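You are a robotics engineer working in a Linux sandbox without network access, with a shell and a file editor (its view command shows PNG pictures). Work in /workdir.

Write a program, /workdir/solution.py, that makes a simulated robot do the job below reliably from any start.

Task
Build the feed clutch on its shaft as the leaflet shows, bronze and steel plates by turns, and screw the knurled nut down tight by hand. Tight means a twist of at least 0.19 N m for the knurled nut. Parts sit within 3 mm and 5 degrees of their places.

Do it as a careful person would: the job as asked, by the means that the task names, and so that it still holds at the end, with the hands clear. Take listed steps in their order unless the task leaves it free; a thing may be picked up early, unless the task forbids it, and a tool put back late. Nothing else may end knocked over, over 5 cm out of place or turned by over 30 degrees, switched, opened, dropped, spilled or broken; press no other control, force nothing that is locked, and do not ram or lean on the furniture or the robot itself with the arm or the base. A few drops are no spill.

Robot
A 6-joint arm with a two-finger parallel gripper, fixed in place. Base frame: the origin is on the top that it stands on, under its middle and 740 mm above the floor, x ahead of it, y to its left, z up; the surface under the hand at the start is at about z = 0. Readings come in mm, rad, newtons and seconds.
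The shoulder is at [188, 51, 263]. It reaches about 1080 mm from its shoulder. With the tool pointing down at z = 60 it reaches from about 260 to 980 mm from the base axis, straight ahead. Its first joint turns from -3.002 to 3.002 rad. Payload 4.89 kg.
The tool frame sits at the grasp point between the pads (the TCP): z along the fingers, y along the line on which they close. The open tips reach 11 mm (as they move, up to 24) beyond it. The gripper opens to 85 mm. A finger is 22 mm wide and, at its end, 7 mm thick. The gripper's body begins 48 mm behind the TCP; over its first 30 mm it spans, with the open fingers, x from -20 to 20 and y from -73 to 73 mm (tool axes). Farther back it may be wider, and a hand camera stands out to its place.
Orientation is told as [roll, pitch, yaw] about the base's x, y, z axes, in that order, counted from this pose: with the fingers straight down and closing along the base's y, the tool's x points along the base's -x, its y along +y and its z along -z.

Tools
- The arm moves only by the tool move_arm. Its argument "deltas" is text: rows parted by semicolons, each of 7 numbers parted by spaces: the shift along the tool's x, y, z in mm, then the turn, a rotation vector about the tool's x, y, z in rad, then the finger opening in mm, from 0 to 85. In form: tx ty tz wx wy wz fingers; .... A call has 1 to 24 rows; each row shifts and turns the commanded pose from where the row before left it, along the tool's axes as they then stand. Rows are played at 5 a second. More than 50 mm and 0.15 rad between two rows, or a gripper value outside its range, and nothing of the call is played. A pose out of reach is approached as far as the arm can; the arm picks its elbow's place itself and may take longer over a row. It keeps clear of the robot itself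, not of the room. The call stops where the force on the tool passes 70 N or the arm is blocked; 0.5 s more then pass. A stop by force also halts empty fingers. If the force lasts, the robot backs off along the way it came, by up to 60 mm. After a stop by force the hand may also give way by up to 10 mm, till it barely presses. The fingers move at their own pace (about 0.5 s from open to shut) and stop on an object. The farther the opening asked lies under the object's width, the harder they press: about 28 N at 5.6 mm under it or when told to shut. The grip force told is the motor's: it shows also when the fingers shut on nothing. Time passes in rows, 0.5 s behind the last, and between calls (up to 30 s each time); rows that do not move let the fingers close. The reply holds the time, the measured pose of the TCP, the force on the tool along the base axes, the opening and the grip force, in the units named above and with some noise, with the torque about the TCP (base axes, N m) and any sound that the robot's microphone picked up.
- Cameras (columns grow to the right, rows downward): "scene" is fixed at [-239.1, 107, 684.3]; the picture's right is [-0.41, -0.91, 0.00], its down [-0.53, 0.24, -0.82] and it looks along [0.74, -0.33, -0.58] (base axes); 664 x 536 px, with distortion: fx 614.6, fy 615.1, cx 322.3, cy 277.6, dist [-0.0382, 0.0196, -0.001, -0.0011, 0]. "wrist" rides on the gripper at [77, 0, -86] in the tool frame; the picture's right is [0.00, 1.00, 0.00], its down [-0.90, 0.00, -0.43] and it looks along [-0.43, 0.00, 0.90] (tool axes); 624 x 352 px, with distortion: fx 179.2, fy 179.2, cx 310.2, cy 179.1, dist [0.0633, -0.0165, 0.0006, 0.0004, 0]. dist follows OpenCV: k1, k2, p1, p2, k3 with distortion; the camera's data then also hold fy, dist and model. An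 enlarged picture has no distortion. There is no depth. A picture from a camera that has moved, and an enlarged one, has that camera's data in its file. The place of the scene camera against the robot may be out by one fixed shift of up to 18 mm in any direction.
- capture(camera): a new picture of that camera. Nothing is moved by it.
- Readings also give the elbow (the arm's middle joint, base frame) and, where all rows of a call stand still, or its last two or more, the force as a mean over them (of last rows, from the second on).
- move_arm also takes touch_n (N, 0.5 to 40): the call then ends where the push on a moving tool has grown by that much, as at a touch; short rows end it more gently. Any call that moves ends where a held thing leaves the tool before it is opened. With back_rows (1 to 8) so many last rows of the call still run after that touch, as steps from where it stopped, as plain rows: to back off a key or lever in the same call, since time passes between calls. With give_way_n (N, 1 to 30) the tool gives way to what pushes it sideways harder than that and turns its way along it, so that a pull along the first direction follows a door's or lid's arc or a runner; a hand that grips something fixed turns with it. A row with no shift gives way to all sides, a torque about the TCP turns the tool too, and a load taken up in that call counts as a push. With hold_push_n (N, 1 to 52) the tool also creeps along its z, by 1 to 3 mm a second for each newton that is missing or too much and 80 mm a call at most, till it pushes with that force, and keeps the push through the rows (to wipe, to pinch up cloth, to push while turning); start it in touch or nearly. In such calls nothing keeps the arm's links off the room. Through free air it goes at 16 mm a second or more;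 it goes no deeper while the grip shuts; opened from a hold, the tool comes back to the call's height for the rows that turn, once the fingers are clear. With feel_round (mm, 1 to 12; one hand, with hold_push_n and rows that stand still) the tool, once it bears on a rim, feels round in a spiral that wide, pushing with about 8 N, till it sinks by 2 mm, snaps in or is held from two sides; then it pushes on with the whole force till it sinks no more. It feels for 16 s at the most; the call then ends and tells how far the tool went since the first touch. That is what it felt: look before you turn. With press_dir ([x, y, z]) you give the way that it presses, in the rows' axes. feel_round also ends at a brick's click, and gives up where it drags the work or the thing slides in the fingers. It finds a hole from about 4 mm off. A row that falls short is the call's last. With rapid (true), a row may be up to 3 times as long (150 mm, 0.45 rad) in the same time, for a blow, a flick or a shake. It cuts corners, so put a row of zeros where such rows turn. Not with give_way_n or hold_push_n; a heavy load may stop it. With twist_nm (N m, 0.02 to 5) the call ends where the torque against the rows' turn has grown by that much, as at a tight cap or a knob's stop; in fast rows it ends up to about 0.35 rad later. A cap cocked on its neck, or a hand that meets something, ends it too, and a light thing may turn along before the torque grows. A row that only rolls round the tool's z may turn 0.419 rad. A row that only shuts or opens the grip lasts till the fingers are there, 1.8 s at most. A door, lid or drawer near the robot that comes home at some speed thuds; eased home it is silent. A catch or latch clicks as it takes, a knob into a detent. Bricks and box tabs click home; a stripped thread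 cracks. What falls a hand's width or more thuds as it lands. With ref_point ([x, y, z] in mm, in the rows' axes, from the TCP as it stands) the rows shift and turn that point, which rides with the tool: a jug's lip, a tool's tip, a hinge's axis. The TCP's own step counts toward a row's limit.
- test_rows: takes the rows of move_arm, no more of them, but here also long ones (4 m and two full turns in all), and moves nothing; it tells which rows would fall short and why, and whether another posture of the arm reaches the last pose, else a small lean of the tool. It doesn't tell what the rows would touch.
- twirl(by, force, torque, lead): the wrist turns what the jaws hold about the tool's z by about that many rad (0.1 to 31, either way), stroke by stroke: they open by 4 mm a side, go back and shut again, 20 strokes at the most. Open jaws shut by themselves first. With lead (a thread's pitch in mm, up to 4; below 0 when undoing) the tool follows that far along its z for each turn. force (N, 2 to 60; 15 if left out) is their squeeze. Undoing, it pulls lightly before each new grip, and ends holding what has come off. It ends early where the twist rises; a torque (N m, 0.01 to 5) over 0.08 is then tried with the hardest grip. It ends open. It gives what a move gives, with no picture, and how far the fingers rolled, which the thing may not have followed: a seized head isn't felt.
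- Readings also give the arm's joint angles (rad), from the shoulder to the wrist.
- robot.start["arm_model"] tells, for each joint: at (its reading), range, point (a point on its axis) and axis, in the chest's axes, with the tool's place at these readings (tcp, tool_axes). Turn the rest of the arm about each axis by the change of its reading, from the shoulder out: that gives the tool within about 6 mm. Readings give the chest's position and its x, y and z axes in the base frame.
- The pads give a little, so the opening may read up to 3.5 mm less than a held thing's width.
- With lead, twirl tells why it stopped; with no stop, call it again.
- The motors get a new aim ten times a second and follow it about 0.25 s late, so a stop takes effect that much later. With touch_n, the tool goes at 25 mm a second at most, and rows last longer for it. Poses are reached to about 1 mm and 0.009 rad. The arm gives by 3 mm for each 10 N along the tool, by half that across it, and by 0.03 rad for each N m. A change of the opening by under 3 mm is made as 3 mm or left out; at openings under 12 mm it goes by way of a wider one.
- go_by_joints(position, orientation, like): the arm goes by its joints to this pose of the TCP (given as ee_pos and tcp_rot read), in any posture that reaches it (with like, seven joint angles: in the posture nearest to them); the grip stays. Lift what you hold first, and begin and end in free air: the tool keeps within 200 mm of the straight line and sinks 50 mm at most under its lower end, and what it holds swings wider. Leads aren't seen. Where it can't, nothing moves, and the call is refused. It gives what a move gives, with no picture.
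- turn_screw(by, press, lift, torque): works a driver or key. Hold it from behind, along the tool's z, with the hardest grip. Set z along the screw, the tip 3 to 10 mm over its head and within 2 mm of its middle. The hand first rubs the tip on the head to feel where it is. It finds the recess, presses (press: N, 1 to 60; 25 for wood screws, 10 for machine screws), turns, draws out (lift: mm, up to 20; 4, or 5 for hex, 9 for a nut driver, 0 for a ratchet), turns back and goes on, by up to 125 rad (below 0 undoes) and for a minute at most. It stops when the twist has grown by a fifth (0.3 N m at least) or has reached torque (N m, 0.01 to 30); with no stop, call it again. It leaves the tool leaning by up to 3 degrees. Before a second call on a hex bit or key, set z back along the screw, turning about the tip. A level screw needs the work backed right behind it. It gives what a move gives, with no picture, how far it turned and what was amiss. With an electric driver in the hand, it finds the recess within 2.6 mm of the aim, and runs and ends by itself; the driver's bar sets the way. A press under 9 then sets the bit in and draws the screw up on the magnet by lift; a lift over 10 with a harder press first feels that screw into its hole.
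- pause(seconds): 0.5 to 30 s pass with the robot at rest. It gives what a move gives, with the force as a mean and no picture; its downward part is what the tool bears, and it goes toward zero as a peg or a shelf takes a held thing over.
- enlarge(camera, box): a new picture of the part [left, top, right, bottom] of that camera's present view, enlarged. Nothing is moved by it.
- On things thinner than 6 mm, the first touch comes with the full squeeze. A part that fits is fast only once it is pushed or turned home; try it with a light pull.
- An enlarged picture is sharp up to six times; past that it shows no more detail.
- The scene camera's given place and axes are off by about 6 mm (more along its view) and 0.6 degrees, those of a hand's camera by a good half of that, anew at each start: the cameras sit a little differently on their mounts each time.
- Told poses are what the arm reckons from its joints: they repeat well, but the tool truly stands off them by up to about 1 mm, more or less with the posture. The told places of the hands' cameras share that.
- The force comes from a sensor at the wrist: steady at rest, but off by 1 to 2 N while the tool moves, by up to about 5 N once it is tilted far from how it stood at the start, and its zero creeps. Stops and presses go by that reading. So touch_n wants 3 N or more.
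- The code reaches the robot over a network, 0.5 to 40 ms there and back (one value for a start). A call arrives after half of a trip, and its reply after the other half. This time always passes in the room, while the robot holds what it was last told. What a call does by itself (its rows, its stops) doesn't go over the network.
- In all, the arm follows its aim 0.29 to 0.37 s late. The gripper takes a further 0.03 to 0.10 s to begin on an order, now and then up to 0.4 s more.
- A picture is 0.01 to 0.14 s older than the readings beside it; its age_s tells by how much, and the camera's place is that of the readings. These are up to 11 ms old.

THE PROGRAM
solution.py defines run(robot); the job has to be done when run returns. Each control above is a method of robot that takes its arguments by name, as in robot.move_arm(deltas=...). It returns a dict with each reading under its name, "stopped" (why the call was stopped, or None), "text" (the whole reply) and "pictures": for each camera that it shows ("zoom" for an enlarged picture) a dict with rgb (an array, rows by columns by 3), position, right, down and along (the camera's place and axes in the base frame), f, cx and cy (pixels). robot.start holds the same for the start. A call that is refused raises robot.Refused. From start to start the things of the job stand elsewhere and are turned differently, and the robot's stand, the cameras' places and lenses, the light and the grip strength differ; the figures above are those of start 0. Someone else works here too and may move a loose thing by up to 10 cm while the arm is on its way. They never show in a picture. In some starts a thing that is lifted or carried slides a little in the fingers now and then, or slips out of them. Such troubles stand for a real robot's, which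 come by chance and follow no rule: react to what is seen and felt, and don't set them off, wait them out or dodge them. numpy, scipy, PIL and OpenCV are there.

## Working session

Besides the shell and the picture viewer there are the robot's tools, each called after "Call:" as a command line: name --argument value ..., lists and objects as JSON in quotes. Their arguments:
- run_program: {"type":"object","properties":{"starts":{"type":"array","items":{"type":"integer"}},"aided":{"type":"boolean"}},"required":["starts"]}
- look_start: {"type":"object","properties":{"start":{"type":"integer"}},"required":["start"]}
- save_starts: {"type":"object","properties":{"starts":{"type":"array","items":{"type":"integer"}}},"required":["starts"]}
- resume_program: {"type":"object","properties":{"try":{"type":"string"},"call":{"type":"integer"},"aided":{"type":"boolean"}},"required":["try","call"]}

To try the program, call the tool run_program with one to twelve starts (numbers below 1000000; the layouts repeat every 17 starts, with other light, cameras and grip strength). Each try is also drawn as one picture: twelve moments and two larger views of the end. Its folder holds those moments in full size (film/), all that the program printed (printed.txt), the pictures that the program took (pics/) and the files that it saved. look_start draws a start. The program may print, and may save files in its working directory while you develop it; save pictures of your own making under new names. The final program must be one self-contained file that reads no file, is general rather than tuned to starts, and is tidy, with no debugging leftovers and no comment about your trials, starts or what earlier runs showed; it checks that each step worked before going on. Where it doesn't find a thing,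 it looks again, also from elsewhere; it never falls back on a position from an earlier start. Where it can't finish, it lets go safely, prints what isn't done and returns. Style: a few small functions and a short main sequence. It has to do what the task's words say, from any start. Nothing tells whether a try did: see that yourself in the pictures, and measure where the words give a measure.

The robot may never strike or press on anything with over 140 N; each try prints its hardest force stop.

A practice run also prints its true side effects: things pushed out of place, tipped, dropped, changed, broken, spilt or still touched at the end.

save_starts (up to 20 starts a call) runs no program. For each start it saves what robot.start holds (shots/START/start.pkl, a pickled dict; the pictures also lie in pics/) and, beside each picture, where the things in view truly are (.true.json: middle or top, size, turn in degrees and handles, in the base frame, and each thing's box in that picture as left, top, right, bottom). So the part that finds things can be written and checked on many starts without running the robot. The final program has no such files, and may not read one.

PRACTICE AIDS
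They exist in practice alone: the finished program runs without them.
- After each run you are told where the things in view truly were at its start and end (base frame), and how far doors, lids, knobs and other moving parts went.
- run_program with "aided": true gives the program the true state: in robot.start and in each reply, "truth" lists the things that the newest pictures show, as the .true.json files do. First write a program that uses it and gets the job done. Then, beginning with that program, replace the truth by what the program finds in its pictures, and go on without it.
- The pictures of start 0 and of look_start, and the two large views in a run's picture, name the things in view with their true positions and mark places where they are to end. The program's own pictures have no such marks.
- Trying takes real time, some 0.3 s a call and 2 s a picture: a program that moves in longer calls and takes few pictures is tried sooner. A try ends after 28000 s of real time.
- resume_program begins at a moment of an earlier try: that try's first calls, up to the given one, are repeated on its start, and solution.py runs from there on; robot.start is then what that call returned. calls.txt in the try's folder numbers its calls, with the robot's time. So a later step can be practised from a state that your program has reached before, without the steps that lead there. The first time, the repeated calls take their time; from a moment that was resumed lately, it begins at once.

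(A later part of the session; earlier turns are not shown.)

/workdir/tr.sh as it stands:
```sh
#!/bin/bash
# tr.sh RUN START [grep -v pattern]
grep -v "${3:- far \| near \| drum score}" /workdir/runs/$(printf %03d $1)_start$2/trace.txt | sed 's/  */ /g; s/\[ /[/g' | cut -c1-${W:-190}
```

Call:
run_program --starts '[24,26,28,29,31,32,33,38,44,42]'

```text
start 24: the program ran to its end; ended at 681 s after 374 calls; force stops 0; side effects: none; picture: runs/034_start24/film.png
truly, at the start (base frame, mm): thrust ring middle [964.0, -347.0, 26.0], turned -165.0 degrees; clutch drum middle [602.0, -199.0, 24.0], turned -38.0 degrees; splined hub middle [767.0, -401.0, 35.0], turned -131.0 degrees; lugged bronze plate middle [919.0, -173.0, 26.0], turned 179.0 degrees; splined steel plate middle [391.0, -266.0, 26.0], turned -165.0 degrees; lugged bronze plate middle [830.0, -196.0, 26.0], turned -173.0 degrees; lugged bronze plate middle [740.0, -219.0, 26.0], turned -165.0 degrees; lugged bronze plate middle [941.0, -260.0, 26.0], turned -157.0 degrees; splined steel plate middle [387.0, -356.0, 26.0], turned -63.0 degrees; lugged bronze plate middle [852.0, -283.0, 26.0], turned -149.0 degrees; pressure plate middle [286.0, -444.0, 21.0], turned -12.0 degrees; clutch spring middle [426.0, -174.0, 12.0], turned 58.0 degrees; spring collar middle [384.0, -446.0, 27.0], turned 178.0 degrees; knurled nut middle [324.0, -526.0, 7.0], turned 79.0 degrees
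truly, at the end (base frame, mm): clutch drum middle [570.0, -325.0, 62.0], turned -89.0 degrees; lugged bronze plate middle [570.0, -324.0, 79.0], turned -180.0 degrees; lugged bronze plate middle [570.0, -325.0, 66.0], turned -179.0 degrees; lugged bronze plate middle [571.0, -325.0, 54.0], turned -180.0 degrees; lugged bronze plate middle [570.0, -325.0, 73.0], turned -180.0 degrees; lugged bronze plate middle [570.0, -325.0, 60.0], turned 180.0 degrees; pressure plate middle [570.0, -325.0, 87.0], turned 57.0 degrees; clutch spring middle [569.0, -324.0, 105.0], turned 59.0 degrees; spring collar middle [570.0, -324.0, 119.0], turned -151.0 degrees; knurled nut middle [570.0, -325.0, 130.0], turned 110.0 degrees; leaflet middle [694.0, -580.0, 133.0], turned 180.0 degrees; parts board middle [296.0, -348.0, 14.0], turned 178.0 degrees; parts board middle [851.0, -278.0, 14.0], turned -165.0 degrees
The clutch is built and its nut is tight.

start 26: the program ran to its end; ended at 650 s after 380 calls; force stops 0; side effects: none; picture: runs/034_start26/film.png
truly, at the start (base frame, mm): thrust ring middle [940.0, -336.0, 26.0], turned -167.0 degrees; clutch drum middle [1039.0, -251.0, 24.0], turned -107.0 degrees; splined hub middle [893.0, -404.0, 28.0], turned 9.0 degrees; lugged bronze plate middle [901.0, -161.0, 26.0], turned 177.0 degrees; splined steel plate middle [492.0, -187.0, 26.0], turned -179.0 degrees; lugged bronze plate middle [811.0, -181.0, 26.0], turned -175.0 degrees; splined steel plate middle [403.0, -163.0, 26.0], turned -145.0 degrees; lugged bronze plate middle [721.0, -201.0, 26.0], turned -167.0 degrees; splined steel plate middle [315.0, -138.0, 26.0], turned -111.0 degrees; lugged bronze plate middle [920.0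, -248.0, 26.0], turned -159.0 degrees; splined steel plate middle [468.0, -274.0, 26.0], turned -77.0 degrees; lugged bronze plate middle [831.0, -269.0, 26.0], turned -151.0 degrees; pressure plate middle [342.0, -234.0, 21.0], turned 66.0 degrees; clutch spring middle [226.0, -285.0, 26.0], turned 149.0 degrees; spring collar middle [444.0, -361.0, 27.0], turned 164.0 degrees; knurled nut middle [375.0, -322.0, 21.0], turned 43.0 degrees
truly, at the end (base frame, mm): clutch drum middle [620.0, -275.0, 62.0], turned -89.0 degrees; lugged bronze plate middle [619.0, -275.0, 79.0], turned 180.0 degrees; lugged bronze plate middle [619.0, -275.0, 67.0], turned -179.0 degrees; lugged bronze plate middle [620.0, -276.0, 54.0], turned -180.0 degrees; lugged bronze plate middle [619.0, -275.0, 73.0], turned 180.0 degrees; lugged bronze plate middle [621.0, -275.0, 60.0], turned 179.0 degrees; pressure plate middle [620.0, -275.0, 88.0], turned 122.0 degrees; clutch spring middle [619.0, -275.0, 106.0], turned -173.0 degrees; spring collar middle [620.0, -276.0, 120.0], turned -175.0 degrees; knurled nut middle [620.0, -275.0, 130.0], turned 61.0 degrees; parts board middle [829.0, -264.0, 14.0], turned -167.0 degrees; leaflet middle [636.0, -580.0, 133.0], turned -180.0 degrees; parts board middle [381.0, -245.0, 14.0], turned 164.0 degrees
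The clutch is built and its nut is tight.

start 28: the program ran to its end; ended at 742 s after 420 calls; force stops 0; side effects: none; picture: runs/034_start28/film.png
truly, at the start (base frame, mm): thrust ring middle [896.0, -266.0, 26.0], turned -161.0 degrees; clutch drum middle [681.0, -315.0, 38.0], turned 167.0 degrees; splined hub middle [963.0, -320.0, 21.0], turned -120.0 degrees; lugged bronze plate middle [836.0, -96.0, 26.0], turned -177.0 degrees; splined steel plate middle [377.0, -220.0, 26.0], turned -163.0 degrees; lugged bronze plate middle [749.0, -127.0, 26.0], turned -169.0 degrees; splined steel plate middle [285.0, -220.0, 26.0], turned -129.0 degrees; lugged bronze plate middle [663.0, -157.0, 26.0], turned -161.0 degrees; splined steel plate middle [193.0, -220.0, 26.0], turned -95.0 degrees; lugged bronze plate middle [866.0, -181.0, 26.0], turned -153.0 degrees; splined steel plate middle [377.0, -310.0, 26.0], turned -61.0 degrees; lugged bronze plate middle [779.0, -211.0, 26.0], turned -145.0 degrees; pressure plate middle [285.0, -310.0, 21.0], turned 180.0 degrees; clutch spring middle [259.0, -146.0, 12.0], turned -60.0 degrees; spring collar middle [377.0, -400.0, 27.0], turned 180.0 degrees; knurled nut middle [267.0, -459.0, 7.0], turned 167.0 degrees
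truly, at the end (base frame, mm): clutch drum middle [520.0, -275.0, 62.0], turned 180.0 degrees; lugged bronze plate middle [520.0, -275.0, 79.0], turned 180.0 degrees; lugged bronze plate middle [521.0, -275.0, 67.0], turned 179.0 degrees; lugged bronze plate middle [519.0, -276.0, 54.0], turned -180.0 degrees; lugged bronze plate middle [519.0, -275.0, 73.0], turned -180.0 degrees; lugged bronze plate middle [520.0, -275.0, 60.0], turned 180.0 degrees; pressure plate middle [520.0, -275.0, 88.0], turned -121.0 degrees; clutch spring middle [519.0, -274.0, 106.0], turned -30.0 degrees; spring collar middle [520.0, -275.0, 120.0], turned -161.0 degrees; knurled nut middle [520.0, -275.0, 130.0], turned -148.0 degrees; leaflet middle [527.0, -580.0, 133.0], turned 180.0 degrees; parts board middle [285.0, -305.0, 14.0], turned 180.0 degrees; parts board middle [778.0, -207.0, 14.0], turned -161.0 degrees
The clutch is built and its nut is tight.

start 29: the program ran to its end; ended at 811 s after 464 calls; force stops 0; side effects: none; picture: runs/034_start29/film.png
truly, at the start (base frame, mm): thrust ring middle [955.0, -353.0, 26.0], turned -175.0 degrees; clutch drum middle [613.0, -187.0, 24.0], turned -38.0 degrees; splined hub middle [619.0, -352.0, 21.0], turned -108.0 degrees; lugged bronze plate middle [939.0, -173.0, 26.0], turned 169.0 degrees; splined steel plate middle [387.0, -196.0, 26.0], turned -169.0 degrees; lugged bronze plate middle [848.0, -182.0, 26.0], turned 177.0 degrees; splined steel plate middle [296.0, -186.0, 26.0], turned -135.0 degrees; lugged bronze plate middle [756.0, -190.0, 26.0], turned -175.0 degrees; splined steel plate middle [204.0, -176.0, 26.0], turned -101.0 degrees; lugged bronze plate middle [947.0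, -263.0, 26.0], turned -167.0 degrees; splined steel plate middle [377.0, -285.0, 26.0], turned -67.0 degrees; lugged bronze plate middle [856.0, -271.0, 26.0], turned -159.0 degrees; pressure plate middle [208.0, -329.0, 21.0], turned 90.0 degrees; clutch spring middle [208.0, -407.0, 18.0], turned -92.0 degrees; spring collar middle [368.0, -375.0, 27.0], turned 174.0 degrees; knurled nut middle [307.0, -410.0, 18.0], turned 173.0 degrees
truly, at the end (base frame, mm): clutch drum middle [570.0, -275.0, 62.0], turned -88.0 degrees; lugged bronze plate middle [570.0, -276.0, 79.0], turned -179.0 degrees; lugged bronze plate middle [569.0, -275.0, 66.0], turned -180.0 degrees; lugged bronze plate middle [570.0, -275.0, 54.0], turned -179.0 degrees; splined steel plate middle [569.0, -275.0, 76.0], turned -119.0 degrees; lugged bronze plate middle [569.0, -275.0, 73.0], turned 180.0 degrees; lugged bronze plate middle [570.0, -276.0, 60.0], turned -177.0 degrees; pressure plate middle [570.0, -275.0, 88.0], turned -180.0 degrees; clutch spring middle [570.0, -274.0, 106.0], turned -50.0 degrees; spring collar middle [570.0, -276.0, 120.0], turned -164.0 degrees; knurled nut middle [570.0, -275.0, 130.0], turned -164.0 degrees; leaflet middle [501.0, -547.0, 133.0], turned -177.0 degrees; parts board middle [287.0, -271.0, 14.0], turned 174.0 degrees; parts board middle [855.0, -266.0, 14.0], turned -175.0 degrees
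Setback: the bronze plate slipped out of the fingers.
Setback: the knurled nut slipped out of the fingers.
The clutch is built and its nut is tight.

start 31: the program ran to its end; ended at 685 s after 373 calls; force stops 0; side effects: none; picture: runs/034_start31/film.png
truly, at the start (base frame, mm): thrust ring middle [771.0, -418.0, 26.0], turned 179.0 degrees; clutch drum middle [891.0, -246.0, 24.0], turned -118.0 degrees; splined hub middle [846.0, -426.0, 21.0], turned -147.0 degrees; lugged bronze plate middle [774.0, -238.0, 26.0], turned 163.0 degrees; splined steel plate middle [297.0, -257.0, 26.0], turned -159.0 degrees; lugged bronze plate middle [682.0, -237.0, 26.0], turned 171.0 degrees; splined steel plate middle [206.0, -263.0, 26.0], turned -125.0 degrees; lugged bronze plate middle [590.0, -235.0, 26.0], turned 179.0 degrees; splined steel plate middle [114.0, -270.0, 26.0], turned -91.0 degrees; lugged bronze plate middle [773.0, -328.0, 26.0], turned -173.0 degrees; splined steel plate middle [304.0, -346.0, 26.0], turned -57.0 degrees; lugged bronze plate middle [681.0, -327.0, 26.0], turned -165.0 degrees; pressure plate middle [192.0, -358.0, 21.0], turned 48.0 degrees; clutch spring middle [399.0, -366.0, 18.0], turned 1.0 degrees; spring collar middle [310.0, -436.0, 27.0], turned -176.0 degrees; knurled nut middle [164.0, -499.0, 14.0], turned 67.0 degrees
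truly, at the end (base frame, mm): clutch drum middle [470.0, -325.0, 62.0], turned -179.0 degrees; lugged bronze plate middle [470.0, -325.0, 79.0], turned 91.0 degrees; lugged bronze plate middle [470.0, -325.0, 66.0], turned -179.0 degrees; lugged bronze plate middle [470.0, -325.0, 54.0], turned 179.0 degrees; lugged bronze plate middle [470.0, -325.0, 73.0], turned -180.0 degrees; lugged bronze plate middle [470.0, -325.0, 60.0], turned 179.0 degrees; pressure plate middle [470.0, -325.0, 87.0], turned 122.0 degrees; clutch spring middle [470.0, -324.0, 105.0], turned 44.0 degrees; spring collar middle [471.0, -325.0, 119.0], turned -138.0 degrees; knurled nut middle [470.0, -325.0, 130.0], turned 114.0 degrees; leaflet middle [428.0, -609.0, 133.0], turned -178.0 degrees; parts board middle [681.0, -322.0, 14.0], turned 179.0 degrees; parts board middle [212.0, -348.0, 14.0], turned -176.0 degrees
The clutch is built and its nut is tight.

start 32: the program ran to its end; ended at 731 s after 405 calls; force stops 0; side effects: none; picture: runs/034_start32/film.png
truly, at the start (base frame, mm): thrust ring middle [116.0, 545.0, 26.0], turned -45.0 degrees; clutch drum middle [325.0, 274.0, 24.0], turned 112.0 degrees; lugged bronze plate middle [-12.0, 418.0, 26.0], turned -61.0 degrees; splined steel plate middle [319.0, -52.0, 26.0], turned -3.0 degrees; lugged bronze plate middle [53.0, 353.0, 26.0], turned -53.0 degrees; splined steel plate middle [405.0, -83.0, 26.0], turned 31.0 degrees; lugged bronze plate middle [118.0, 288.0, 26.0], turned -45.0 degrees; splined steel plate middle [492.0, -115.0, 26.0], turned 65.0 degrees; lugged bronze plate middle [52.0, 481.0, 26.0], turned -37.0 degrees; splined steel plate middle [350.0, 33.0, 26.0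], turned 99.0 degrees; lugged bronze plate middle [117.0, 416.0, 26.0], turned -29.0 degrees; pressure plate middle [436.0, 1.0, 21.0], turned -20.0 degrees; clutch spring middle [240.0, 141.0, 18.0], turned 4.0 degrees; spring collar middle [381.0, 118.0, 27.0], turned -20.0 degrees; knurled nut middle [496.0, 53.0, 21.0], turned -103.0 degrees; leaflet middle [460.0, 419.0, 133.0], turned -46.0 degrees
truly, at the end (base frame, mm): clutch drum middle [251.0, 208.0, 62.0], turned 133.0 degrees; lugged bronze plate middle [251.0, 209.0, 73.0], turned -137.0 degrees; lugged bronze plate middle [251.0, 208.0, 60.0], turned -138.0 degrees; lugged bronze plate middle [251.0, 208.0, 54.0], turned -46.0 degrees; lugged bronze plate middle [251.0, 208.0, 79.0], turned -137.0 degrees; lugged bronze plate middle [251.0, 208.0, 66.0], turned -47.0 degrees; pressure plate middle [251.0, 209.0, 88.0], turned 15.0 degrees; clutch spring middle [250.0, 208.0, 106.0], turned 46.0 degrees; spring collar middle [251.0, 208.0, 120.0], turned 8.0 degrees; knurled nut middle [251.0, 209.0, 130.0], turned -75.0 degrees; leaflet middle [460.0, 419.0, 133.0], turned -46.0 degrees; parts board middle [114.0, 413.0, 14.0], turned -45.0 degrees; parts board middle [434.0, -3.0, 14.0], turned -20.0 degrees
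The clutch is built and its nut is tight.

start 33: the program ran to its end; ended at 4988 s after 2331 calls; force stops 0; side effects: none; picture: runs/034_start33/film.png
truly, at the start (base frame, mm): thrust ring middle [902.0, -395.0, 26.0], turned 174.0 degrees; clutch drum middle [602.0, -407.0, 24.0], turned 9.0 degrees; splined hub middle [837.0, -537.0, 21.0], turned -123.0 degrees; lugged bronze plate middle [919.0, -215.0, 26.0], turned 158.0 degrees; splined steel plate middle [439.0, -233.0, 26.0], turned -161.0 degrees; lugged bronze plate middle [828.0, -207.0, 26.0], turned 166.0 degrees; splined steel plate middle [348.0, -237.0, 26.0], turned -127.0 degrees; lugged bronze plate middle [736.0, -198.0, 26.0], turned 174.0 degrees; splined steel plate middle [256.0, -240.0, 26.0], turned -93.0 degrees; lugged bronze plate middle [911.0, -305.0, 26.0], turned -178.0 degrees; splined steel plate middle [443.0, -323.0, 26.0], turned -59.0 degrees; lugged bronze plate middle [819.0, -296.0, 26.0], turned -170.0 degrees; pressure plate middle [282.0, -353.0, 21.0], turned -22.0 degrees; clutch spring middle [265.0, -515.0, 12.0], turned 97.0 degrees; spring collar middle [446.0, -413.0, 27.0], turned -178.0 degrees; knurled nut middle [362.0, -437.0, 21.0], turned -36.0 degrees
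truly, at the end (base frame, mm): clutch drum middle [570.0, -325.0, 62.0], turned -30.0 degrees; lugged bronze plate middle [570.0, -325.0, 79.0], turned 148.0 degrees; lugged bronze plate middle [570.0, -325.0, 67.0], turned 148.0 degrees; lugged bronze plate middle [570.0, -325.0, 54.0], turned -120.0 degrees; lugged bronze plate middle [570.0, -326.0, 73.0], turned 148.0 degrees; lugged bronze plate middle [571.0, -326.0, 60.0], turned 149.0 degrees; pressure plate middle [570.0, -325.0, 87.0], turned 56.0 degrees; clutch spring middle [569.0, -325.0, 105.0], turned 133.0 degrees; spring collar middle [570.0, -325.0, 119.0], turned -157.0 degrees; knurled nut middle [570.0, -325.0, 130.0], turned -7.0 degrees; leaflet middle [562.0, -611.0, 133.0], turned -174.0 degrees; parts board middle [351.0, -322.0, 14.0], turned -178.0 degrees; parts board middle [820.0, -291.0, 14.0], turned 174.0 degrees
The clutch is built and its nut is tight.

start 38: the program ran to its end; ended at 687 s after 391 calls; force stops 0; side effects: none; picture: runs/034_start38/film.png
truly, at the start (base frame, mm): thrust ring middle [877.0, -358.0, 26.0], turned -177.0 degrees; clutch drum middle [884.0, -484.0, 24.0], turned 125.0 degrees; splined hub middle [557.0, -389.0, 21.0], turned 165.0 degrees; lugged bronze plate middle [867.0, -178.0, 26.0], turned 167.0 degrees; splined steel plate middle [396.0, -182.0, 26.0], turned 180.0 degrees; lugged bronze plate middle [775.0, -183.0, 26.0], turned 175.0 degrees; splined steel plate middle [308.0, -155.0, 26.0], turned -146.0 degrees; lugged bronze plate middle [684.0, -188.0, 26.0], turned -177.0 degrees; splined steel plate middle [220.0, -128.0, 26.0], turned -112.0 degrees; lugged bronze plate middle [872.0, -268.0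, 26.0], turned -169.0 degrees; splined steel plate middle [369.0, -268.0, 26.0], turned -78.0 degrees; lugged bronze plate middle [780.0, -273.0, 26.0], turned -161.0 degrees; pressure plate middle [209.0, -266.0, 21.0], turned 69.0 degrees; clutch spring middle [120.0, -227.0, 12.0], turned 95.0 degrees; spring collar middle [343.0, -354.0, 27.0], turned 163.0 degrees; knurled nut middle [238.0, -475.0, 7.0], turned -165.0 degrees
truly, at the end (base frame, mm): clutch drum middle [520.0, -275.0, 62.0], turned 86.0 degrees; lugged bronze plate middle [520.0, -275.0, 79.0], turned 174.0 degrees; lugged bronze plate middle [520.0, -275.0, 66.0], turned 175.0 degrees; lugged bronze plate middle [520.0, -275.0, 54.0], turned 173.0 degrees; lugged bronze plate middle [520.0, -275.0, 73.0], turned 174.0 degrees; lugged bronze plate middle [520.0, -276.0, 60.0], turned 174.0 degrees; pressure plate middle [520.0, -275.0, 87.0], turned 115.0 degrees; clutch spring middle [520.0, -275.0, 105.0], turned -29.0 degrees; spring collar middle [520.0, -275.0, 119.0], turned -162.0 degrees; knurled nut middle [520.0, -275.0, 130.0], turned -118.0 degrees; leaflet middle [531.0, -555.0, 133.0], turned -179.0 degrees; parts board middle [283.0, -236.0, 14.0], turned 163.0 degrees; parts board middle [780.0, -268.0, 14.0], turned -177.0 degrees
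The clutch is built and its nut is tight.

start 44: the program ran to its end; ended at 3515 s after 1832 calls; force stops 0; side effects: none; picture: runs/034_start44/film.png
truly, at the start (base frame, mm): thrust ring middle [894.0, -330.0, 26.0], turned -168.0 degrees; clutch drum middle [712.0, -381.0, 38.0], turned -51.0 degrees; splined hub middle [996.0, -342.0, 21.0], turned -83.0 degrees; lugged bronze plate middle [857.0, -154.0, 26.0], turned 176.0 degrees; splined steel plate middle [463.0, -186.0, 26.0], turned -164.0 degrees; lugged bronze plate middle [767.0, -173.0, 26.0], turned -176.0 degrees; splined steel plate middle [371.0, -185.0, 26.0], turned -130.0 degrees; lugged bronze plate middle [677.0, -191.0, 26.0], turned -168.0 degrees; splined steel plate middle [279.0, -184.0, 26.0], turned -96.0 degrees; lugged bronze plate middle [875.0, -242.0, 26.0], turned -160.0 degrees; splined steel plate middle [462.0, -276.0, 26.0], turned -62.0 degrees; lugged bronze plate middle [785.0, -261.0, 26.0], turned -152.0 degrees; pressure plate middle [370.0, -275.0, 21.0], turned 179.0 degrees; clutch spring middle [306.0, -311.0, 26.0], turned 129.0 degrees; spring collar middle [461.0, -366.0, 27.0], turned 179.0 degrees; knurled nut middle [343.0, -407.0, 17.0], turned 169.0 degrees
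truly, at the end (base frame, mm): clutch drum middle [570.0, -325.0, 62.0], turned -85.0 degrees; splined hub middle [570.0, -325.0, 69.0], turned -176.0 degrees; lugged bronze plate middle [857.0, -154.0, 26.0], turned 176.0 degrees; lugged bronze plate middle [570.0, -324.0, 66.0], turned -174.0 degrees; splined steel plate middle [570.0, -325.0, 70.0], turned -117.0 degrees; lugged bronze plate middle [570.0, -325.0, 54.0], turned -173.0 degrees; splined steel plate middle [566.0, -326.0, 89.0], turned -97.0 degrees; lugged bronze plate middle [570.0, -325.0, 73.0], turned -175.0 degrees; lugged bronze plate middle [569.0, -325.0, 60.0], turned -174.0 degrees; pressure plate middle [370.0, -275.0, 21.0], turned 179.0 degrees; clutch spring middle [306.0, -311.0, 26.0], turned 129.0 degrees; spring collar middle [461.0, -366.0, 27.0], turned 179.0 degrees; knurled nut middle [343.0, -407.0, 17.0], turned 169.0 degrees; parts board middle [369.0, -270.0, 14.0], turned 179.0 degrees; parts board middle [784.0, -256.0, 14.0], turned -168.0 degrees; leaflet middle [460.0, -610.0, 133.0], turned 179.0 degrees
Setback: the clutch drum has moved.
Setback: the steel plate slipped out of the fingers.
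Setback: the steel plate slipped out of the fingers.
Setback: the steel plate slipped out of the fingers.
Not done: fit the steel plate, fit the bronze plate, fit the pressure plate, fit the clutch spring, fit the spring collar, fit the knurled nut, tighten the knurled nut.

start 42: the program ran to its end; ended at 810 s after 601 calls; force stops 0; side effects: none; picture: runs/034_start42/film.png
truly, at the start (base frame, mm): thrust ring middle [931.0, -393.0, 26.0], turned 179.0 degrees; clutch drum middle [1041.0, -286.0, 24.0], turned 24.0 degrees; splined hub middle [629.0, -334.0, 28.0], turned 77.0 degrees; lugged bronze plate middle [934.0, -213.0, 26.0], turned 163.0 degrees; splined steel plate middle [459.0, -127.0, 26.0], turned -160.0 degrees; lugged bronze plate middle [842.0, -212.0, 26.0], turned 171.0 degrees; splined steel plate middle [367.0, -131.0, 26.0], turned -126.0 degrees; lugged bronze plate middle [750.0, -210.0, 26.0], turned 179.0 degrees; splined steel plate middle [275.0, -135.0, 26.0], turned -92.0 degrees; lugged bronze plate middle [932.0, -303.0, 26.0], turned -173.0 degrees; splined steel plate middle [463.0, -217.0, 26.0], turned -58.0 degrees; lugged bronze plate middle [840.0, -302.0, 26.0], turned -165.0 degrees; pressure plate middle [350.0, -272.0, 21.0], turned -161.0 degrees; clutch spring middle [282.0, -366.0, 18.0], turned -112.0 degrees; spring collar middle [467.0, -307.0, 27.0], turned -177.0 degrees; knurled nut middle [374.0, -471.0, 7.0], turned 177.0 degrees
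truly, at the end (base frame, mm): clutch drum middle [620.0, -275.0, 62.0], turned 1.0 degrees; splined hub middle [620.0, -275.0, 69.0], turned -1.0 degrees; lugged bronze plate middle [619.0, -275.0, 73.0], turned -180.0 degrees; lugged bronze plate middle [726.0, -203.0, 24.0], turned 161.0 degrees; splined steel plate middle [620.0, -275.0, 76.0], turned -61.0 degrees; pressure plate middle [350.0, -272.0, 21.0], turned -161.0 degrees; spring collar middle [467.0, -307.0, 27.0], turned -177.0 degrees; knurled nut middle [374.0, -471.0, 7.0], turned 177.0 degrees; parts board middle [840.0, -297.0, 14.0], turned 179.0 degrees; parts board middle [371.0, -216.0, 14.0], turned -177.0 degrees; leaflet middle [665.0, -558.0, 133.0], turned 177.0 degrees
Setback: the bronze plate slipped out of the fingers.
Setback: there is no room to take hold of the bronze plate.
Setback: there is no room to take hold of the bronze plate.
Setback: the bronze plate is nowhere to be seen.
Setback: there is no room to take hold of the bronze plate.
Setback: there is no room to take hold of the bronze plate.
Setback: the bronze plate is nowhere to be seen.
Setback: there is no room to take hold of the bronze plate.
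Setback: there is no room to take hold of the bronze plate.
Setback: the bronze plate is nowhere to be seen.
Setback: there is no room to take hold of the bronze plate.
Not done: fit the bronze plate, fit the pressure plate, fit the clutch spring, fit the spring collar, fit the knurled nut, tighten the knurled nut.
```

```bash
cd /workdir; ./tr.sh 34 33 zzz | grep -n "seated" | awk '{print $1,$3,$4,$5,$6,$7,$8,$9,$10,$11,$12}' | head -24 | cut -c1-150; echo; ./tr.sh 34 33 zzz | awk '{print $2}' | sort | uniq -c; ./tr.sh 34 44 zzz | awk '{print $2}' | sort | uniq -c
```

```text
8:86 score=0.68 part=thrust ring [568.9 -324.8 34.6] yaw 179.8 tilt 0.1
14:103 score=0.45 part=clutch drum [568.9 -324.9 38. ] yaw 179.8 tilt
24:123 score=0.53 part=splined hub [568.9 -324.8 47.8] yaw 178.7 tilt 0.7
37:145 score=0.75 part=bronze plate [568.3 -325.5 85.5] yaw -129.2 tilt 0.5
59:182 score=0.71 part=bronze plate [568.6 -324.8 85.8] yaw -129.1 tilt 0.7
81:225 score=0.71 part=bronze plate [570.5 -325.6 84.9] yaw -130.8 tilt 0.6
103:265 score=0.69 part=bronze plate [569.3 -325.5 86.1] yaw -128.0 tilt 0.9
125:304 score=0.70 part=bronze plate [569.3 -324.9 85.8] yaw -128.1 tilt 0.3
147:340 score=0.70 part=bronze plate [569.5 -325.1 86.2] yaw -129.0 tilt 0.6
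169:379 score=0.73 part=bronze plate [569.7 -325. 86.2] yaw -127.2 tilt 0.3
191:416 score=0.72 part=bronze plate [569.1 -324.8 86.1] yaw -128.3 tilt 0.2
213:453 score=0.74 part=bronze plate [569.7 -325.8 85.4] yaw -127.4 tilt 0.3
235:494 score=0.73 part=bronze plate [569.9 -325.5 85.5] yaw -128.8 tilt 0.2
257:534 score=0.72 part=bronze plate [570.1 -325.7 85.6] yaw -130.8 tilt 0.3
279:576 score=0.74 part=bronze plate [569.3 -324.8 86.4] yaw -129.3 tilt 0.3
301:616 score=0.73 part=bronze plate [569.4 -325.2 85.8] yaw -133.3 tilt 0.7
323:657 score=0.72 part=bronze plate [569.4 -325.4 85.7] yaw -133.3 tilt 0.6
345:698 score=0.73 part=bronze plate [569.1 -325.3 85.8] yaw -133.1 tilt 0.7
367:736 score=0.71 part=bronze plate [568.9 -325.1 85.9] yaw -132.4 tilt 0.4
389:778 score=0.73 part=bronze plate [569.2 -325.8 85.4] yaw -134.4 tilt 0.6
411:822 score=0.75 part=bronze plate [568.9 -325.7 85.5] yaw -134.0 tilt 0.8
433:859 score=0.72 part=bronze plate [568.8 -325.3 85.9] yaw -129.5 tilt 0.4
455:896 score=0.71 part=bronze plate [569.6 -324.8 86.3] yaw -126.9 tilt 0.2
477:934 score=0.70 part=bronze plate [569.4 -324.9 85.8] yaw -129.3 tilt 0.9

      3 !
      1 328
      5 drum
     16 far
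      1 furniture
     16 gripped
     16 held
    165 lowered
     16 near
    900 pressed
      1 pulled
     67 seated
      1 started
      1 survey
      1 tight
      8 twist
      3 !
      1 371
      4 drum
     14 far
      1 furniture
     13 gripped
     11 held
    136 lowered
     14 near
    743 pressed
     62 seated
      4 setback
      4 survey
```

```bash
cd /workdir && wc -l src/*.py && cat src/h_handling.py
```

```text
   92 src/a_geometry.py
  186 src/b_shapes.py
  185 src/c_vision.py
  302 src/d_arm.py
  103 src/e_plan.py
  154 src/f_bench.py
  156 src/g_survey.py
  147 src/h_handling.py
  274 src/i_mounting.py
   60 src/j_main.py
 1659 total


# ------------------------------------------------------ taking and putting down

SPARE_OPENING = 12.0
HOVER = 45.0


def backed(tools, distance):
    return tools @ pose((0, 0, -distance))


def grasp_pose(kind, way, lean, grip):
    """The tool's pose in the part's frame. A positive lean brings the camera over the part."""
    height, beyond = grip
    turned = pose(height * UP, (0, 0, way * DEG)) @ pose(turn=(0, lean * DEG, 0))
    return backed(turned @ TOOL_DOWN, tip_reach(kind.width) - beyond)


def lies_low(tools):
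    """Whether hand or wrist would come down among things that the camera has not seen."""
    return (-tools[:, 2, 2] < np.cos(66 * DEG)) | (posture(tools)[1][..., 2].min(1) < 100)


def plan_grasp(arm, bench, part):
    """The tool's pose for the grasp that has room and leans least."""
    kind, best = part.kind, (-np.inf, None)
    things, floors = bench.obstacles(but=part, floors=False), bench.under_fingers(kind)
    wide, shut = hand_balls(kind.width + SPARE_OPENING), hand_balls(kind.width)
    for lean in sorted([*range(-32, 181, 8), *range(-48, -180, -8)], key=abs):
        awkward = 0.08 * abs(lean) + 3 * (abs(lean) > kind.lean)
        if 6 - awkward < best[0]:
            break
        ranks = np.repeat(range(len(kind.grips)), len(kind.ways))
        tools = part.frame @ np.stack([grasp_pose(kind, way, lean, grip) for grip in kind.grips for way in kind.ways])
        room = np.min([clearance(backed(tools, back), wide, things) for back in (0, 10, 20, 30, HOVER)], 0)
        above = np.minimum(clearance(tools, wide, floors), clearance(tools, shut, floors))
        merit = np.minimum(room, 6) - awkward - ranks - 0.2 * arm.effort(tools) - (tools[:, 2, 2] > -0.62)
        merit[(room < 0) | (above < 0.3) | lies_low(tools)] = -np.inf
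        best = max(best, (merit.max(), tools[merit.argmax()]), key=lambda choice: choice[0])
    if best[1] is None:
        raise Setback(f"there is no room to take hold of the {kind.name}")
    return best[1]


def look_at(arm, bench, part):
    shape = part.kind.shape
    return arm.close_up(part.middle, shape.radius + shape.height / 3 + 16, bench.hiding(part.middle, but=part))


def approach(arm, bench, part):
    """Brings the hand over a loose part and measures its pose from two places on the way."""
    kind, yaw = part.kind, yaw_of(plan_grasp(arm, bench, part) @ TOOL_DOWN)
    aside = min((70 * heading(yaw + turn * DEG) for turn in (90, -90)),
                key=lambda shift: abs(apart(part.middle + shift, AXIS) - 580))
    visit(arm, bench, part.middle + aside + 150 * UP, yaw)
    far = look_at(arm, bench, part)
    score, seen = bench.locate(part, far)
    trace('far', far, score=score, part=seen)
    if score < 0.3:
        raise Setback(f"the {kind.name} is no longer where it was seen")
    part.frame = seen.frame
    arm.travel(backed(plan_grasp(arm, bench, part), HOVER), bench.obstacles())
    near = look_at(arm, bench, part)
    score, seen = bench.locate(part, near, far)
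    trace('near', near, score=score, part=seen)
    if score < 0.28:
        raise Setback(f"the {kind.name} has moved")
    part.frame = seen.frame


def take(arm, bench, part):
    """Closes the fingers on a part whose pose is known."""
    kind, goal = part.kind, plan_grasp(arm, bench, part)
    arm.opening = kind.width + SPARE_OPENING
    arm.travel(backed(goal, HOVER - 15), bench.obstacles(but=part))
    if not arm.line(goal, touch_n=6) and norm((arm.tool - goal)[:3, 3]) > 2.5:
        arm.line(backed(goal, HOVER))
        raise Setback(f"the fingers met something on the way to the {kind.name}")
    if kind.shape.height < 6 and clearance(goal[None], hand_balls(kind.width), [TABLE, *bench.floors()])[0] < 1.5:
        arm.line(raised(goal, -7), step=1, touch_n=4)
        arm.line(raised(arm.tool, tip_reach(kind.width) - tip_reach(arm.opening)))
    arm.grip(0)
    trace('gripped', None, gap=arm.gap, off=(arm.tool - goal)[:3, 3], lean=np.arccos(-(inv(goal) @ part.frame)[2, 2].clip(-1, 1)) / DEG)
    if not -6 < arm.gap - kind.width < 3:
        arm.grip(kind.width + SPARE_OPENING)
        arm.line(backed(goal, HOVER))
        raise Setback(f"the fingers did not close on the {kind.name}")
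    arm.held = Part(kind, inv(arm.tool) @ part.frame)


def pick_up(arm, bench, part):
    bench.doubts.append(part.middle)
    approach(arm, bench, part)
    take(arm, bench, part)
    bench.doubts.pop()
    bench.loose.remove(part)
    arm.line(raised(arm.aim, 25), touch_n=15)
    if arm.stopped:
        raise Setback(f"the {part.kind.name} did not come up")


def is_awkward(held):
    """Whether the part sits too much aslant in the fingers to go on the shaft."""
    return np.arccos(-held.frame[2, 2].clip(-1, 1)) > (held.kind.lean + 7) * DEG


def free_places(bench, radius):
    """Clear places on the boards, those at an easy distance from the robot first."""
    grid = [(x, y, BOARD.height) for x, y in product(range(-105, 106, 15), range(-90, 91, 15))]
    places = np.vstack([carry(board, grid) for board in bench.boards])
    room = np.min([block.distance(places + 10 * UP) for block in bench.obstacles(floors=False)], 0) - radius
    merit = np.minimum(room, 50) - 0.1 * np.abs(apart(places, AXIS) - 580)
    return [places[i] for i in np.argsort(-merit) if room[i] > 12]


def plan_put_down(arm, bench):
    """The tool's pose that stands the held part on a clear place, upright if the hand has room for that."""
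    held = arm.held
    things, floors = bench.obstacles(floors=False), [TABLE, *bench.floors()]
    level = inv(held.frame)
    towards_plumb = unit(np.cross(level[:3, 2], -UP))
    for tilt, place in product((0, 15, 30, 45, 60, 68, 90, 135, 180), free_places(bench, held.kind.shape.radius)[:60:3]):
        frame = pose(turn=tilt * DEG * towards_plumb) @ pose(-UP * held.kind.shape.height / 2)
        frame = raised(frame, -carry(frame, held.kind.shape.rims)[:, 2].min())
        tools = np.stack([pose(place, yaw * DEG * UP) @ frame @ level for yaw in range(0, 360, 15)])
        wide = hand_balls(arm.gap + SPARE_OPENING)
        room = np.min([clearance(t, wide, things) for t in (tools, backed(tools, HOVER), raised(tools, 20))], 0)
        merit = np.minimum(room, 15) - arm.effort(tools)
        merit[(room < 4) | (clearance(tools, hand_balls(arm.gap), floors) < -3) | lies_low(tools)] = -np.inf
        if merit.max() > -np.inf:
            return tools[merit.argmax()]
    raise Setback(f"there is no room to put the {held.kind.name} down")


def put_down(arm, bench):
    """Stands the held part on a board, so that it can be taken afresh."""
    goal = plan_put_down(arm, bench)
    arm.travel(raised(goal, 20), bench.obstacles())
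    arm.line(raised(goal, -15), step=2, touch_n=4)
    part = arm.carried()
    trace('put', None, part=part, stop=arm.stopped[:40])
    arm.let_go(SPARE_OPENING)
    if tilt_of(part.frame) < 55 * DEG:
        part.frame = at_height(upright(part.frame), BOARD.height)
    bench.loose.append(part)
    arm.line(backed(arm.aim, HOVER))
```

```bash
cd /workdir && cat src/i_mounting.py src/j_main.py
```

```text
# --------------------------------------------------------- building the clutch

THREAD_PITCH = 1.75
NUT_TORQUE = 0.35
WIGGLE, ONE_SPLINE = (3, -6, 10, -14, 7), (5,) * 13


def measure_held(arm, bench):
    """Measures how the part sits in the fingers."""
    kind, expected = arm.held.kind, arm.carried()
    view = arm.close_up(expected.middle, kind.shape.radius + kind.shape.height / 4 + 6)
    grip = carry(arm.tool, (0, 0, tip_reach(arm.gap) - 4))
    swung = [pose(grip, arm.tool[:3, 1] * tilt * DEG) @ pose(-grip) @ expected.frame for tilt in (0, -10, 10, -20, 20)]
    score, frame = fit_part(kind, swung, view, 10, (4, 4, 4, 0.2, 0.2, 0.2))
    trace('held', view, score=score, part=Part(kind, frame), expected=expected.frame)
    if score < 0.25 or not bench.looks_right(kind, frame, view):
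        raise Setback(f"the {kind.name} is not to be made out in the fingers")
    arm.held.frame = inv(arm.tool) @ frame


def placings(bench, kind):
    """The poses in which a part fits on its seat: lugs in the drum's slots, teeth between the hub's splines."""
    seat = bench.seat()
    for part in bench.stack:
        if (kind, part.kind) in ((BRONZE_PLATE, CLUTCH_DRUM), (STEEL_PLATE, SPLINED_HUB)):
            seat = seat @ spin(yaw_of(inv(seat) @ part.frame))
    count = kind.folds or 24
    return np.stack([seat @ spin(2 * np.pi * i / count) for i in range(count)])


def carry_to_shaft(arm, bench):
    """Holds the part over the shaft, turned so that the hand has room all the way down."""
    options = placings(bench, arm.held.kind)
    heights = (SHAFT_TOP + 12, max(options[0, 2, 3], 70))
    high, low = (at_height(options, z) @ inv(arm.held.frame) for z in heights)
    blocks = [TABLE, *bench.fixtures(), *(part.block() for part in bench.loose)]
    room = np.minimum(clearance(high, hand_balls(85), blocks), clearance(low, hand_balls(85), blocks))
    merit = np.minimum(room, 20) - arm.effort(high)
    if room[merit.argmax()] < 2:
        raise Setback(f"the hand has no room at the shaft as it holds the {arm.held.kind.name}")
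    arm.travel(high[merit.argmax()], bench.obstacles())


def aim_at_shaft(arm, bench):
    """Lines the held part up just over the shaft's tip. Returns its pose on its seat."""
    now = arm.carried()
    placing = min(placings(bench, now.kind), key=lambda option: abs(yaw_of(inv(option) @ now.frame)))
    if not now.kind.folds:
        placing = placing @ spin(yaw_of(inv(placing) @ now.frame))
    arm.settle(at_height(placing, SHAFT_TOP + 3) @ inv(arm.held.frame))
    return placing


def release_height(bench, held, placing):
    """How low the hand can bring the part's foot."""
    heights = np.arange(placing[2, 3] + 0.5, SHAFT_TOP, 0.5)
    tools = at_height(np.tile(placing, (len(heights), 1, 1)), heights) @ inv(held.frame)
    blocks = bench.fixtures() + bench.shaft() + bench.under_fingers(held.kind)
    blocked = clearance(tools, hand_balls(held.kind.width + 1), blocks) < 0.3
    return heights[blocked].max(initial=heights[0] - 0.5) + 0.5


def work_down(arm, bench, depth, turns=WIGGLE):
    """Lowers the tool by so much along the shaft, and tells whether it got there.

    Where it catches, it pushes lightly and tries these turns.
    """
    goal = arm.tool[2, 3] - depth
    for _ in range(4):
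        arm.line(at_height(arm.aim, goal), step=3, touch_n=8)
        caught = arm.tool[2, 3]
        trace('lowered', None, short=caught - goal, at=(arm.carried().frame - bench.stand)[:3, 3] if arm.held else None)
        if caught < goal + 1.2:
            return True
        for turn in (0, *turns):
            arm.press(6, bench.stand[:3, 3], turn * DEG)
            trace('pressed', None, turn=turn, short=arm.tool[2, 3] - goal)
            if arm.stopped:
                arm.press(6, bench.stand[:3, 3], -np.sign(turn) * 2 * DEG)
                break
            if arm.tool[2, 3] < max(caught - 3, goal + 1.2):
                break
        else:
            break
    return False


def start_nut(arm, bench):
    """Turns the nut on under a light push, and tells by a light pull whether its thread has caught."""
    arm.line(raised(arm.aim, -9), step=1.5, touch_n=4)
    arm.press(5, bench.stand[:3, 3], -70 * DEG)
    trace('started', None, at=(arm.carried().frame - bench.stand)[:3, 3], stop=arm.stopped)
    caught = not arm.line(raised(arm.aim, 7), step=1, touch_n=10)
    trace('pulled', None, at=(arm.carried().frame - bench.stand)[:3, 3], caught=caught, F=STATE['reply']['contact_force'])
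    return caught


def thread(arm, bench):
    """Slides the held part down the shaft as far as the hand gets; tells whether it went over the tip.

    The pressure plate hides its splines, so it is turned on and on till they drop in.
    """
    kind, placing = arm.held.kind, aim_at_shaft(arm, bench)
    if kind is KNURLED_NUT:
        return start_nut(arm, bench)
    depth = arm.carried().frame[2, 3] - release_height(bench, arm.held, placing)
    work_down(arm, bench, depth, ONE_SPLINE if kind is PRESSURE_PLATE else WIGGLE)
    return arm.carried().frame[2, 3] < THREAD_TOP - 4


def draw_off(arm):
    """Lifts the held part to just above the shaft."""
    arm.line(raised(arm.aim, SHAFT_TOP + 12 - arm.carried().frame[2, 3]), step=5, touch_n=15)


def mount(arm, bench):
    """Threads the held part on the shaft and lets it go as near its seat as the hand gets."""
    kind = arm.held.kind
    carry_to_shaft(arm, bench)
    for _ in range(3):
        measure_held(arm, bench)
        if is_awkward(arm.held):
            return
        if thread(arm, bench):
            break
        draw_off(arm)
    else:
        raise Setback(f"the {kind.name} does not go over the shaft's tip")
    arm.let_go(8)
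    bench.unchecked = True
    arm.line(at_height(arm.aim, max(arm.aim[2, 3] + 30, SHAFT_TOP + 20)))


def views_of_shaft(arm, bench):
    """Close views of the shaft from one side after another, the first from where the hand is if that will do."""
    place, yaw = bench.stand[:3, 3], yaw_of(arm.tool @ TOOL_DOWN)
    nut = next((part for part in bench.stack if part.kind is KNURLED_NUT), None)
    ready = apart(arm.tool[:3, 3], place) < 25 and tilt_of(arm.tool @ TOOL_DOWN) < 10 * DEG and arm.tool[2, 3] < 200
    for turn in (0, 70, -70):
        if turn or not ready:
            visit(arm, bench, place + 175 * UP, yaw + turn * DEG)
        if arm.gap < 80:
            arm.grip(85)
        yield arm.close_up(place + 90 * UP, 62, bench.hiding(place, but=nut))


def fit_on_shaft(bench, kind, seat, view):
    """The part as it shows on the shaft, on its seat or caught above it, or None."""
    score, frame = refine(kind.shape, seat, [view], (0.4, 0.4, 3, 0.02, 0.02, 0.1))
    if score < 0.5:
        turns = np.arange(0, 2 * np.pi / kind.folds, 15 * DEG) if kind.folds else [0]
        tilts = [0 * UP] + [17 * DEG * heading(way * DEG) for way in range(0, 360, 45) if kind.shape.height < 15]
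        guesses = [pose((*seat[:2, 3], z), tilt) @ spin(yaw_of(seat) + turn)
                   for z in np.arange(seat[2, 3], SHAFT_TOP + 2, 3) for tilt in tilts for turn in turns]
        guesses.sort(key=lambda guess: -view.slide(kind.shape, guess, 0)[0])
        fits = [refine(kind.shape, guess, [view], (1, 1, 4, 0.1, 0.1, 0.2), (3, 2, 1.2, 0.7, 0.5)) for guess in guesses[:8]]
        other, caught = max(fits, key=lambda fit: fit[0])
        if other > score + 0.08:
            score, frame = other, caught
    trace('seated', view, score=score, part=Part(kind, frame), off=(frame - seat)[:3, 3])
    if score > 0.3 and frame[2, 3] > seat[2, 3] - 3.5 and bench.looks_right(kind, frame, view):
        return Part(kind, frame)
    return None


def find_on_shaft(arm, bench, kind, seat):
    """Looks for a part on the shaft: (part or None, the last view)."""
    for view in views_of_shaft(arm, bench):
        part = fit_on_shaft(bench, kind, seat, view)
        if part:
            break
    return part, view


def over_shaft(arm, bench, yaws, opening):
    """Brings the empty hand right over the shaft, at the heading among these that suits it best."""
    tools = np.stack([looking_down(bench.stand[:3, 3] + (SHAFT_TOP + 45) * UP, yaw) for yaw in yaws])
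    room = clearance(at_height(tools, 100), hand_balls(opening), bench.fixtures())
    above = tools[np.argmax(np.minimum(room, 20) - arm.effort(tools))]
    arm.travel(above, bench.obstacles())
    arm.opening = opening
    arm.settle(above)


def tamp(arm, bench, part):
    """Presses a plate that has caught on the hub flat with the fingertips, on one side after another."""
    across_slope = np.arctan2(part.frame[1, 2], part.frame[0, 2]) + np.pi / 2
    drum_top = bench.stack[1].frame[2, 3] + DRUM.height
    for aside in (45, -45, 0):
        over_shaft(arm, bench, across_slope + np.array([aside, aside + 180]) * DEG, 32.0)
        sank = work_down(arm, bench, arm.tool[2, 3] - tip_reach(arm.gap) - drum_top + 2)
        arm.line(at_height(arm.aim, SHAFT_TOP + 30))
        if sank:
            break


def follow_drum(bench, view):
    """The drum turns freely on the shaft, so its turn is measured anew."""
    drum = bench.stack[1]
    view.blockers = view.blockers[:1] + bench.hiding(drum.middle, but=drum)
    score, frame = fit_part(CLUTCH_DRUM, [drum.frame], view, 0, (0.3, 0.3, 1, 0.001, 0.001, 0.1))
    trace('drum', None, score=score, yaw=yaw_of(frame) / DEG)
    if score > 0.25:
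        drum.frame = drum.frame @ spin(yaw_of(inv(drum.frame) @ frame))


def check_shaft(arm, bench):
    """Counts the part that is due as fitted if it lies on its seat, and frees it if it has caught."""
    kind, seat = bench.due(), bench.seat()
    part, view = find_on_shaft(arm, bench, kind, placings(bench, kind)[0])
    highest = SHAFT_TOP + 2 if kind is KNURLED_NUT else seat[2, 3] + 3.5
    if part and part.frame[2, 3] < highest and tilt_of(part.frame) < 5 * DEG:
        part.frame = seat @ spin(yaw_of(inv(seat) @ part.frame))
        bench.stack.append(part)
        arm.failures.clear()
    elif part and kind in (BRONZE_PLATE, STEEL_PLATE) and (tilt_of(part.frame) > 5 * DEG or part.frame[2, 3] < 87):
        return tamp(arm, bench, part)
    elif part:
        take(arm, bench, part)
        draw_off(arm)
    bench.unchecked = False
    if BRONZE_PLATE in ORDER[len(bench.stack):][:1]:
        follow_drum(bench, view)


def nut_height(arm, bench):
    """How high the nut's foot stands on the shaft."""
    nut, _ = find_on_shaft(arm, bench, KNURLED_NUT, bench.seat(-1))
    if nut is None:
        bench.stack.pop()
        raise Setback("the knurled nut is not to be seen on the shaft")
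    return nut.frame[2, 3]


def straddle_nut(arm, bench, foot):
    over_shaft(arm, bench, np.arange(0, 360, 15) * DEG, KNURLED_NUT.width + SPARE_OPENING)
    if not arm.line(at_height(arm.aim, foot + 3 + tip_reach(KNURLED_NUT.width)), step=5, touch_n=6):
        raise Setback("the fingers met something on the way to the knurled nut")


def final_twist(arm):
    """Grips the nut and turns on by small steps; returns the twist that it holds against."""
    idle = arm.twist
    arm.grip(0)
    for _ in range(12):
        arm.play([arm.aim @ spin(0.015)] * 3)
        trace('twist', None, twist=arm.twist - idle)
        if arm.twist - idle > NUT_TORQUE:
            break
    twist = arm.twist - idle
    arm.let_go(SPARE_OPENING)
    return twist


def tighten(arm, bench):
    """Runs the nut down with the fingers, and checks that it lies on the collar and holds against a twist."""
    straddle_nut(arm, bench, nut_height(arm, bench))
    for _ in range(3):
        arm.twirl(by=16, torque=NUT_TORQUE, lead=THREAD_PITCH)
        if arm.stopped:
            break
    twist = final_twist(arm)
    arm.line(raised(arm.aim, 25))
    foot = nut_height(arm, bench)
    trace('tight', None, twist=twist, foot=foot)
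    if foot < bench.seat(-1)[2, 3] + 3.5:
        bench.tight = twist > NUT_TORQUE
    elif twist > NUT_TORQUE:
        straddle_nut(arm, bench, foot)
        arm.twirl(by=-7, force=40, lead=-THREAD_PITCH)
        arm.let_go(SPARE_OPENING)
        raise Setback("the knurled nut bound before it was down")


# -------------------------------------------------------------------- the job

PATIENCE = 60


def advance(arm, bench):
    """Takes the step of the job that is due."""
    if not bench.leaflet:
        study_stand(arm, bench)
    elif len(bench.stack) == len(ORDER):
        tighten(arm, bench)
    elif arm.held and is_awkward(arm.held):
        put_down(arm, bench)
    elif arm.held:
        mount(arm, bench)
    elif bench.unchecked:
        check_shaft(arm, bench)
    elif bench.next_part() is None:
        survey(arm, bench)
    else:
        pick_up(arm, bench, bench.next_part())


def withdraw(arm, bench):
    """Puts down what is in the fingers and takes the open hand up and clear."""
    if arm.held:
        put_down(arm, bench)
    visit(arm, bench, arm.tool[:3, 3] * (1, 1, 0) + 300 * UP, yaw_of(arm.tool @ TOOL_DOWN))


def recover(arm, bench):
    """Forgets what may no longer be true after a setback, and gets clear."""
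    arm.failures.append(arm.goal)
    if bench.leaflet and len(bench.stack) < len(ORDER) and not arm.held:
        bench.forget(bench.due())
        bench.unchecked |= bool(apart(arm.tool[:3, 3], bench.stand[:3, 3]) < 40)
    try:
        withdraw(arm, bench)
    except Setback as setback:
        print(f"Setback while getting clear: {setback}.")


def run(robot):
    arm, bench, steps = Arm(robot), Bench(), Counter()
    arm, bench = trace_begin(robot, arm, bench)
    while not bench.tight and steps[len(bench.stack)] < PATIENCE:
        steps[len(bench.stack)] += 1
        trace_step(arm, bench)
        try:
            advance(arm, bench)
        except Setback as setback:
            print(f"Setback: {setback}.")
            trace('setback', None, why=setback)
            steps[len(bench.stack)] += 4
            recover(arm, bench)
    recover(arm, bench)
    undone = [f"fit the {kind.name}" for kind in ORDER[len(bench.stack):]] + ["tighten the knurled nut"]
    print("The clutch is built and its nut is tight." if bench.tight else f"Not done: {', '.join(undone)}.")
```

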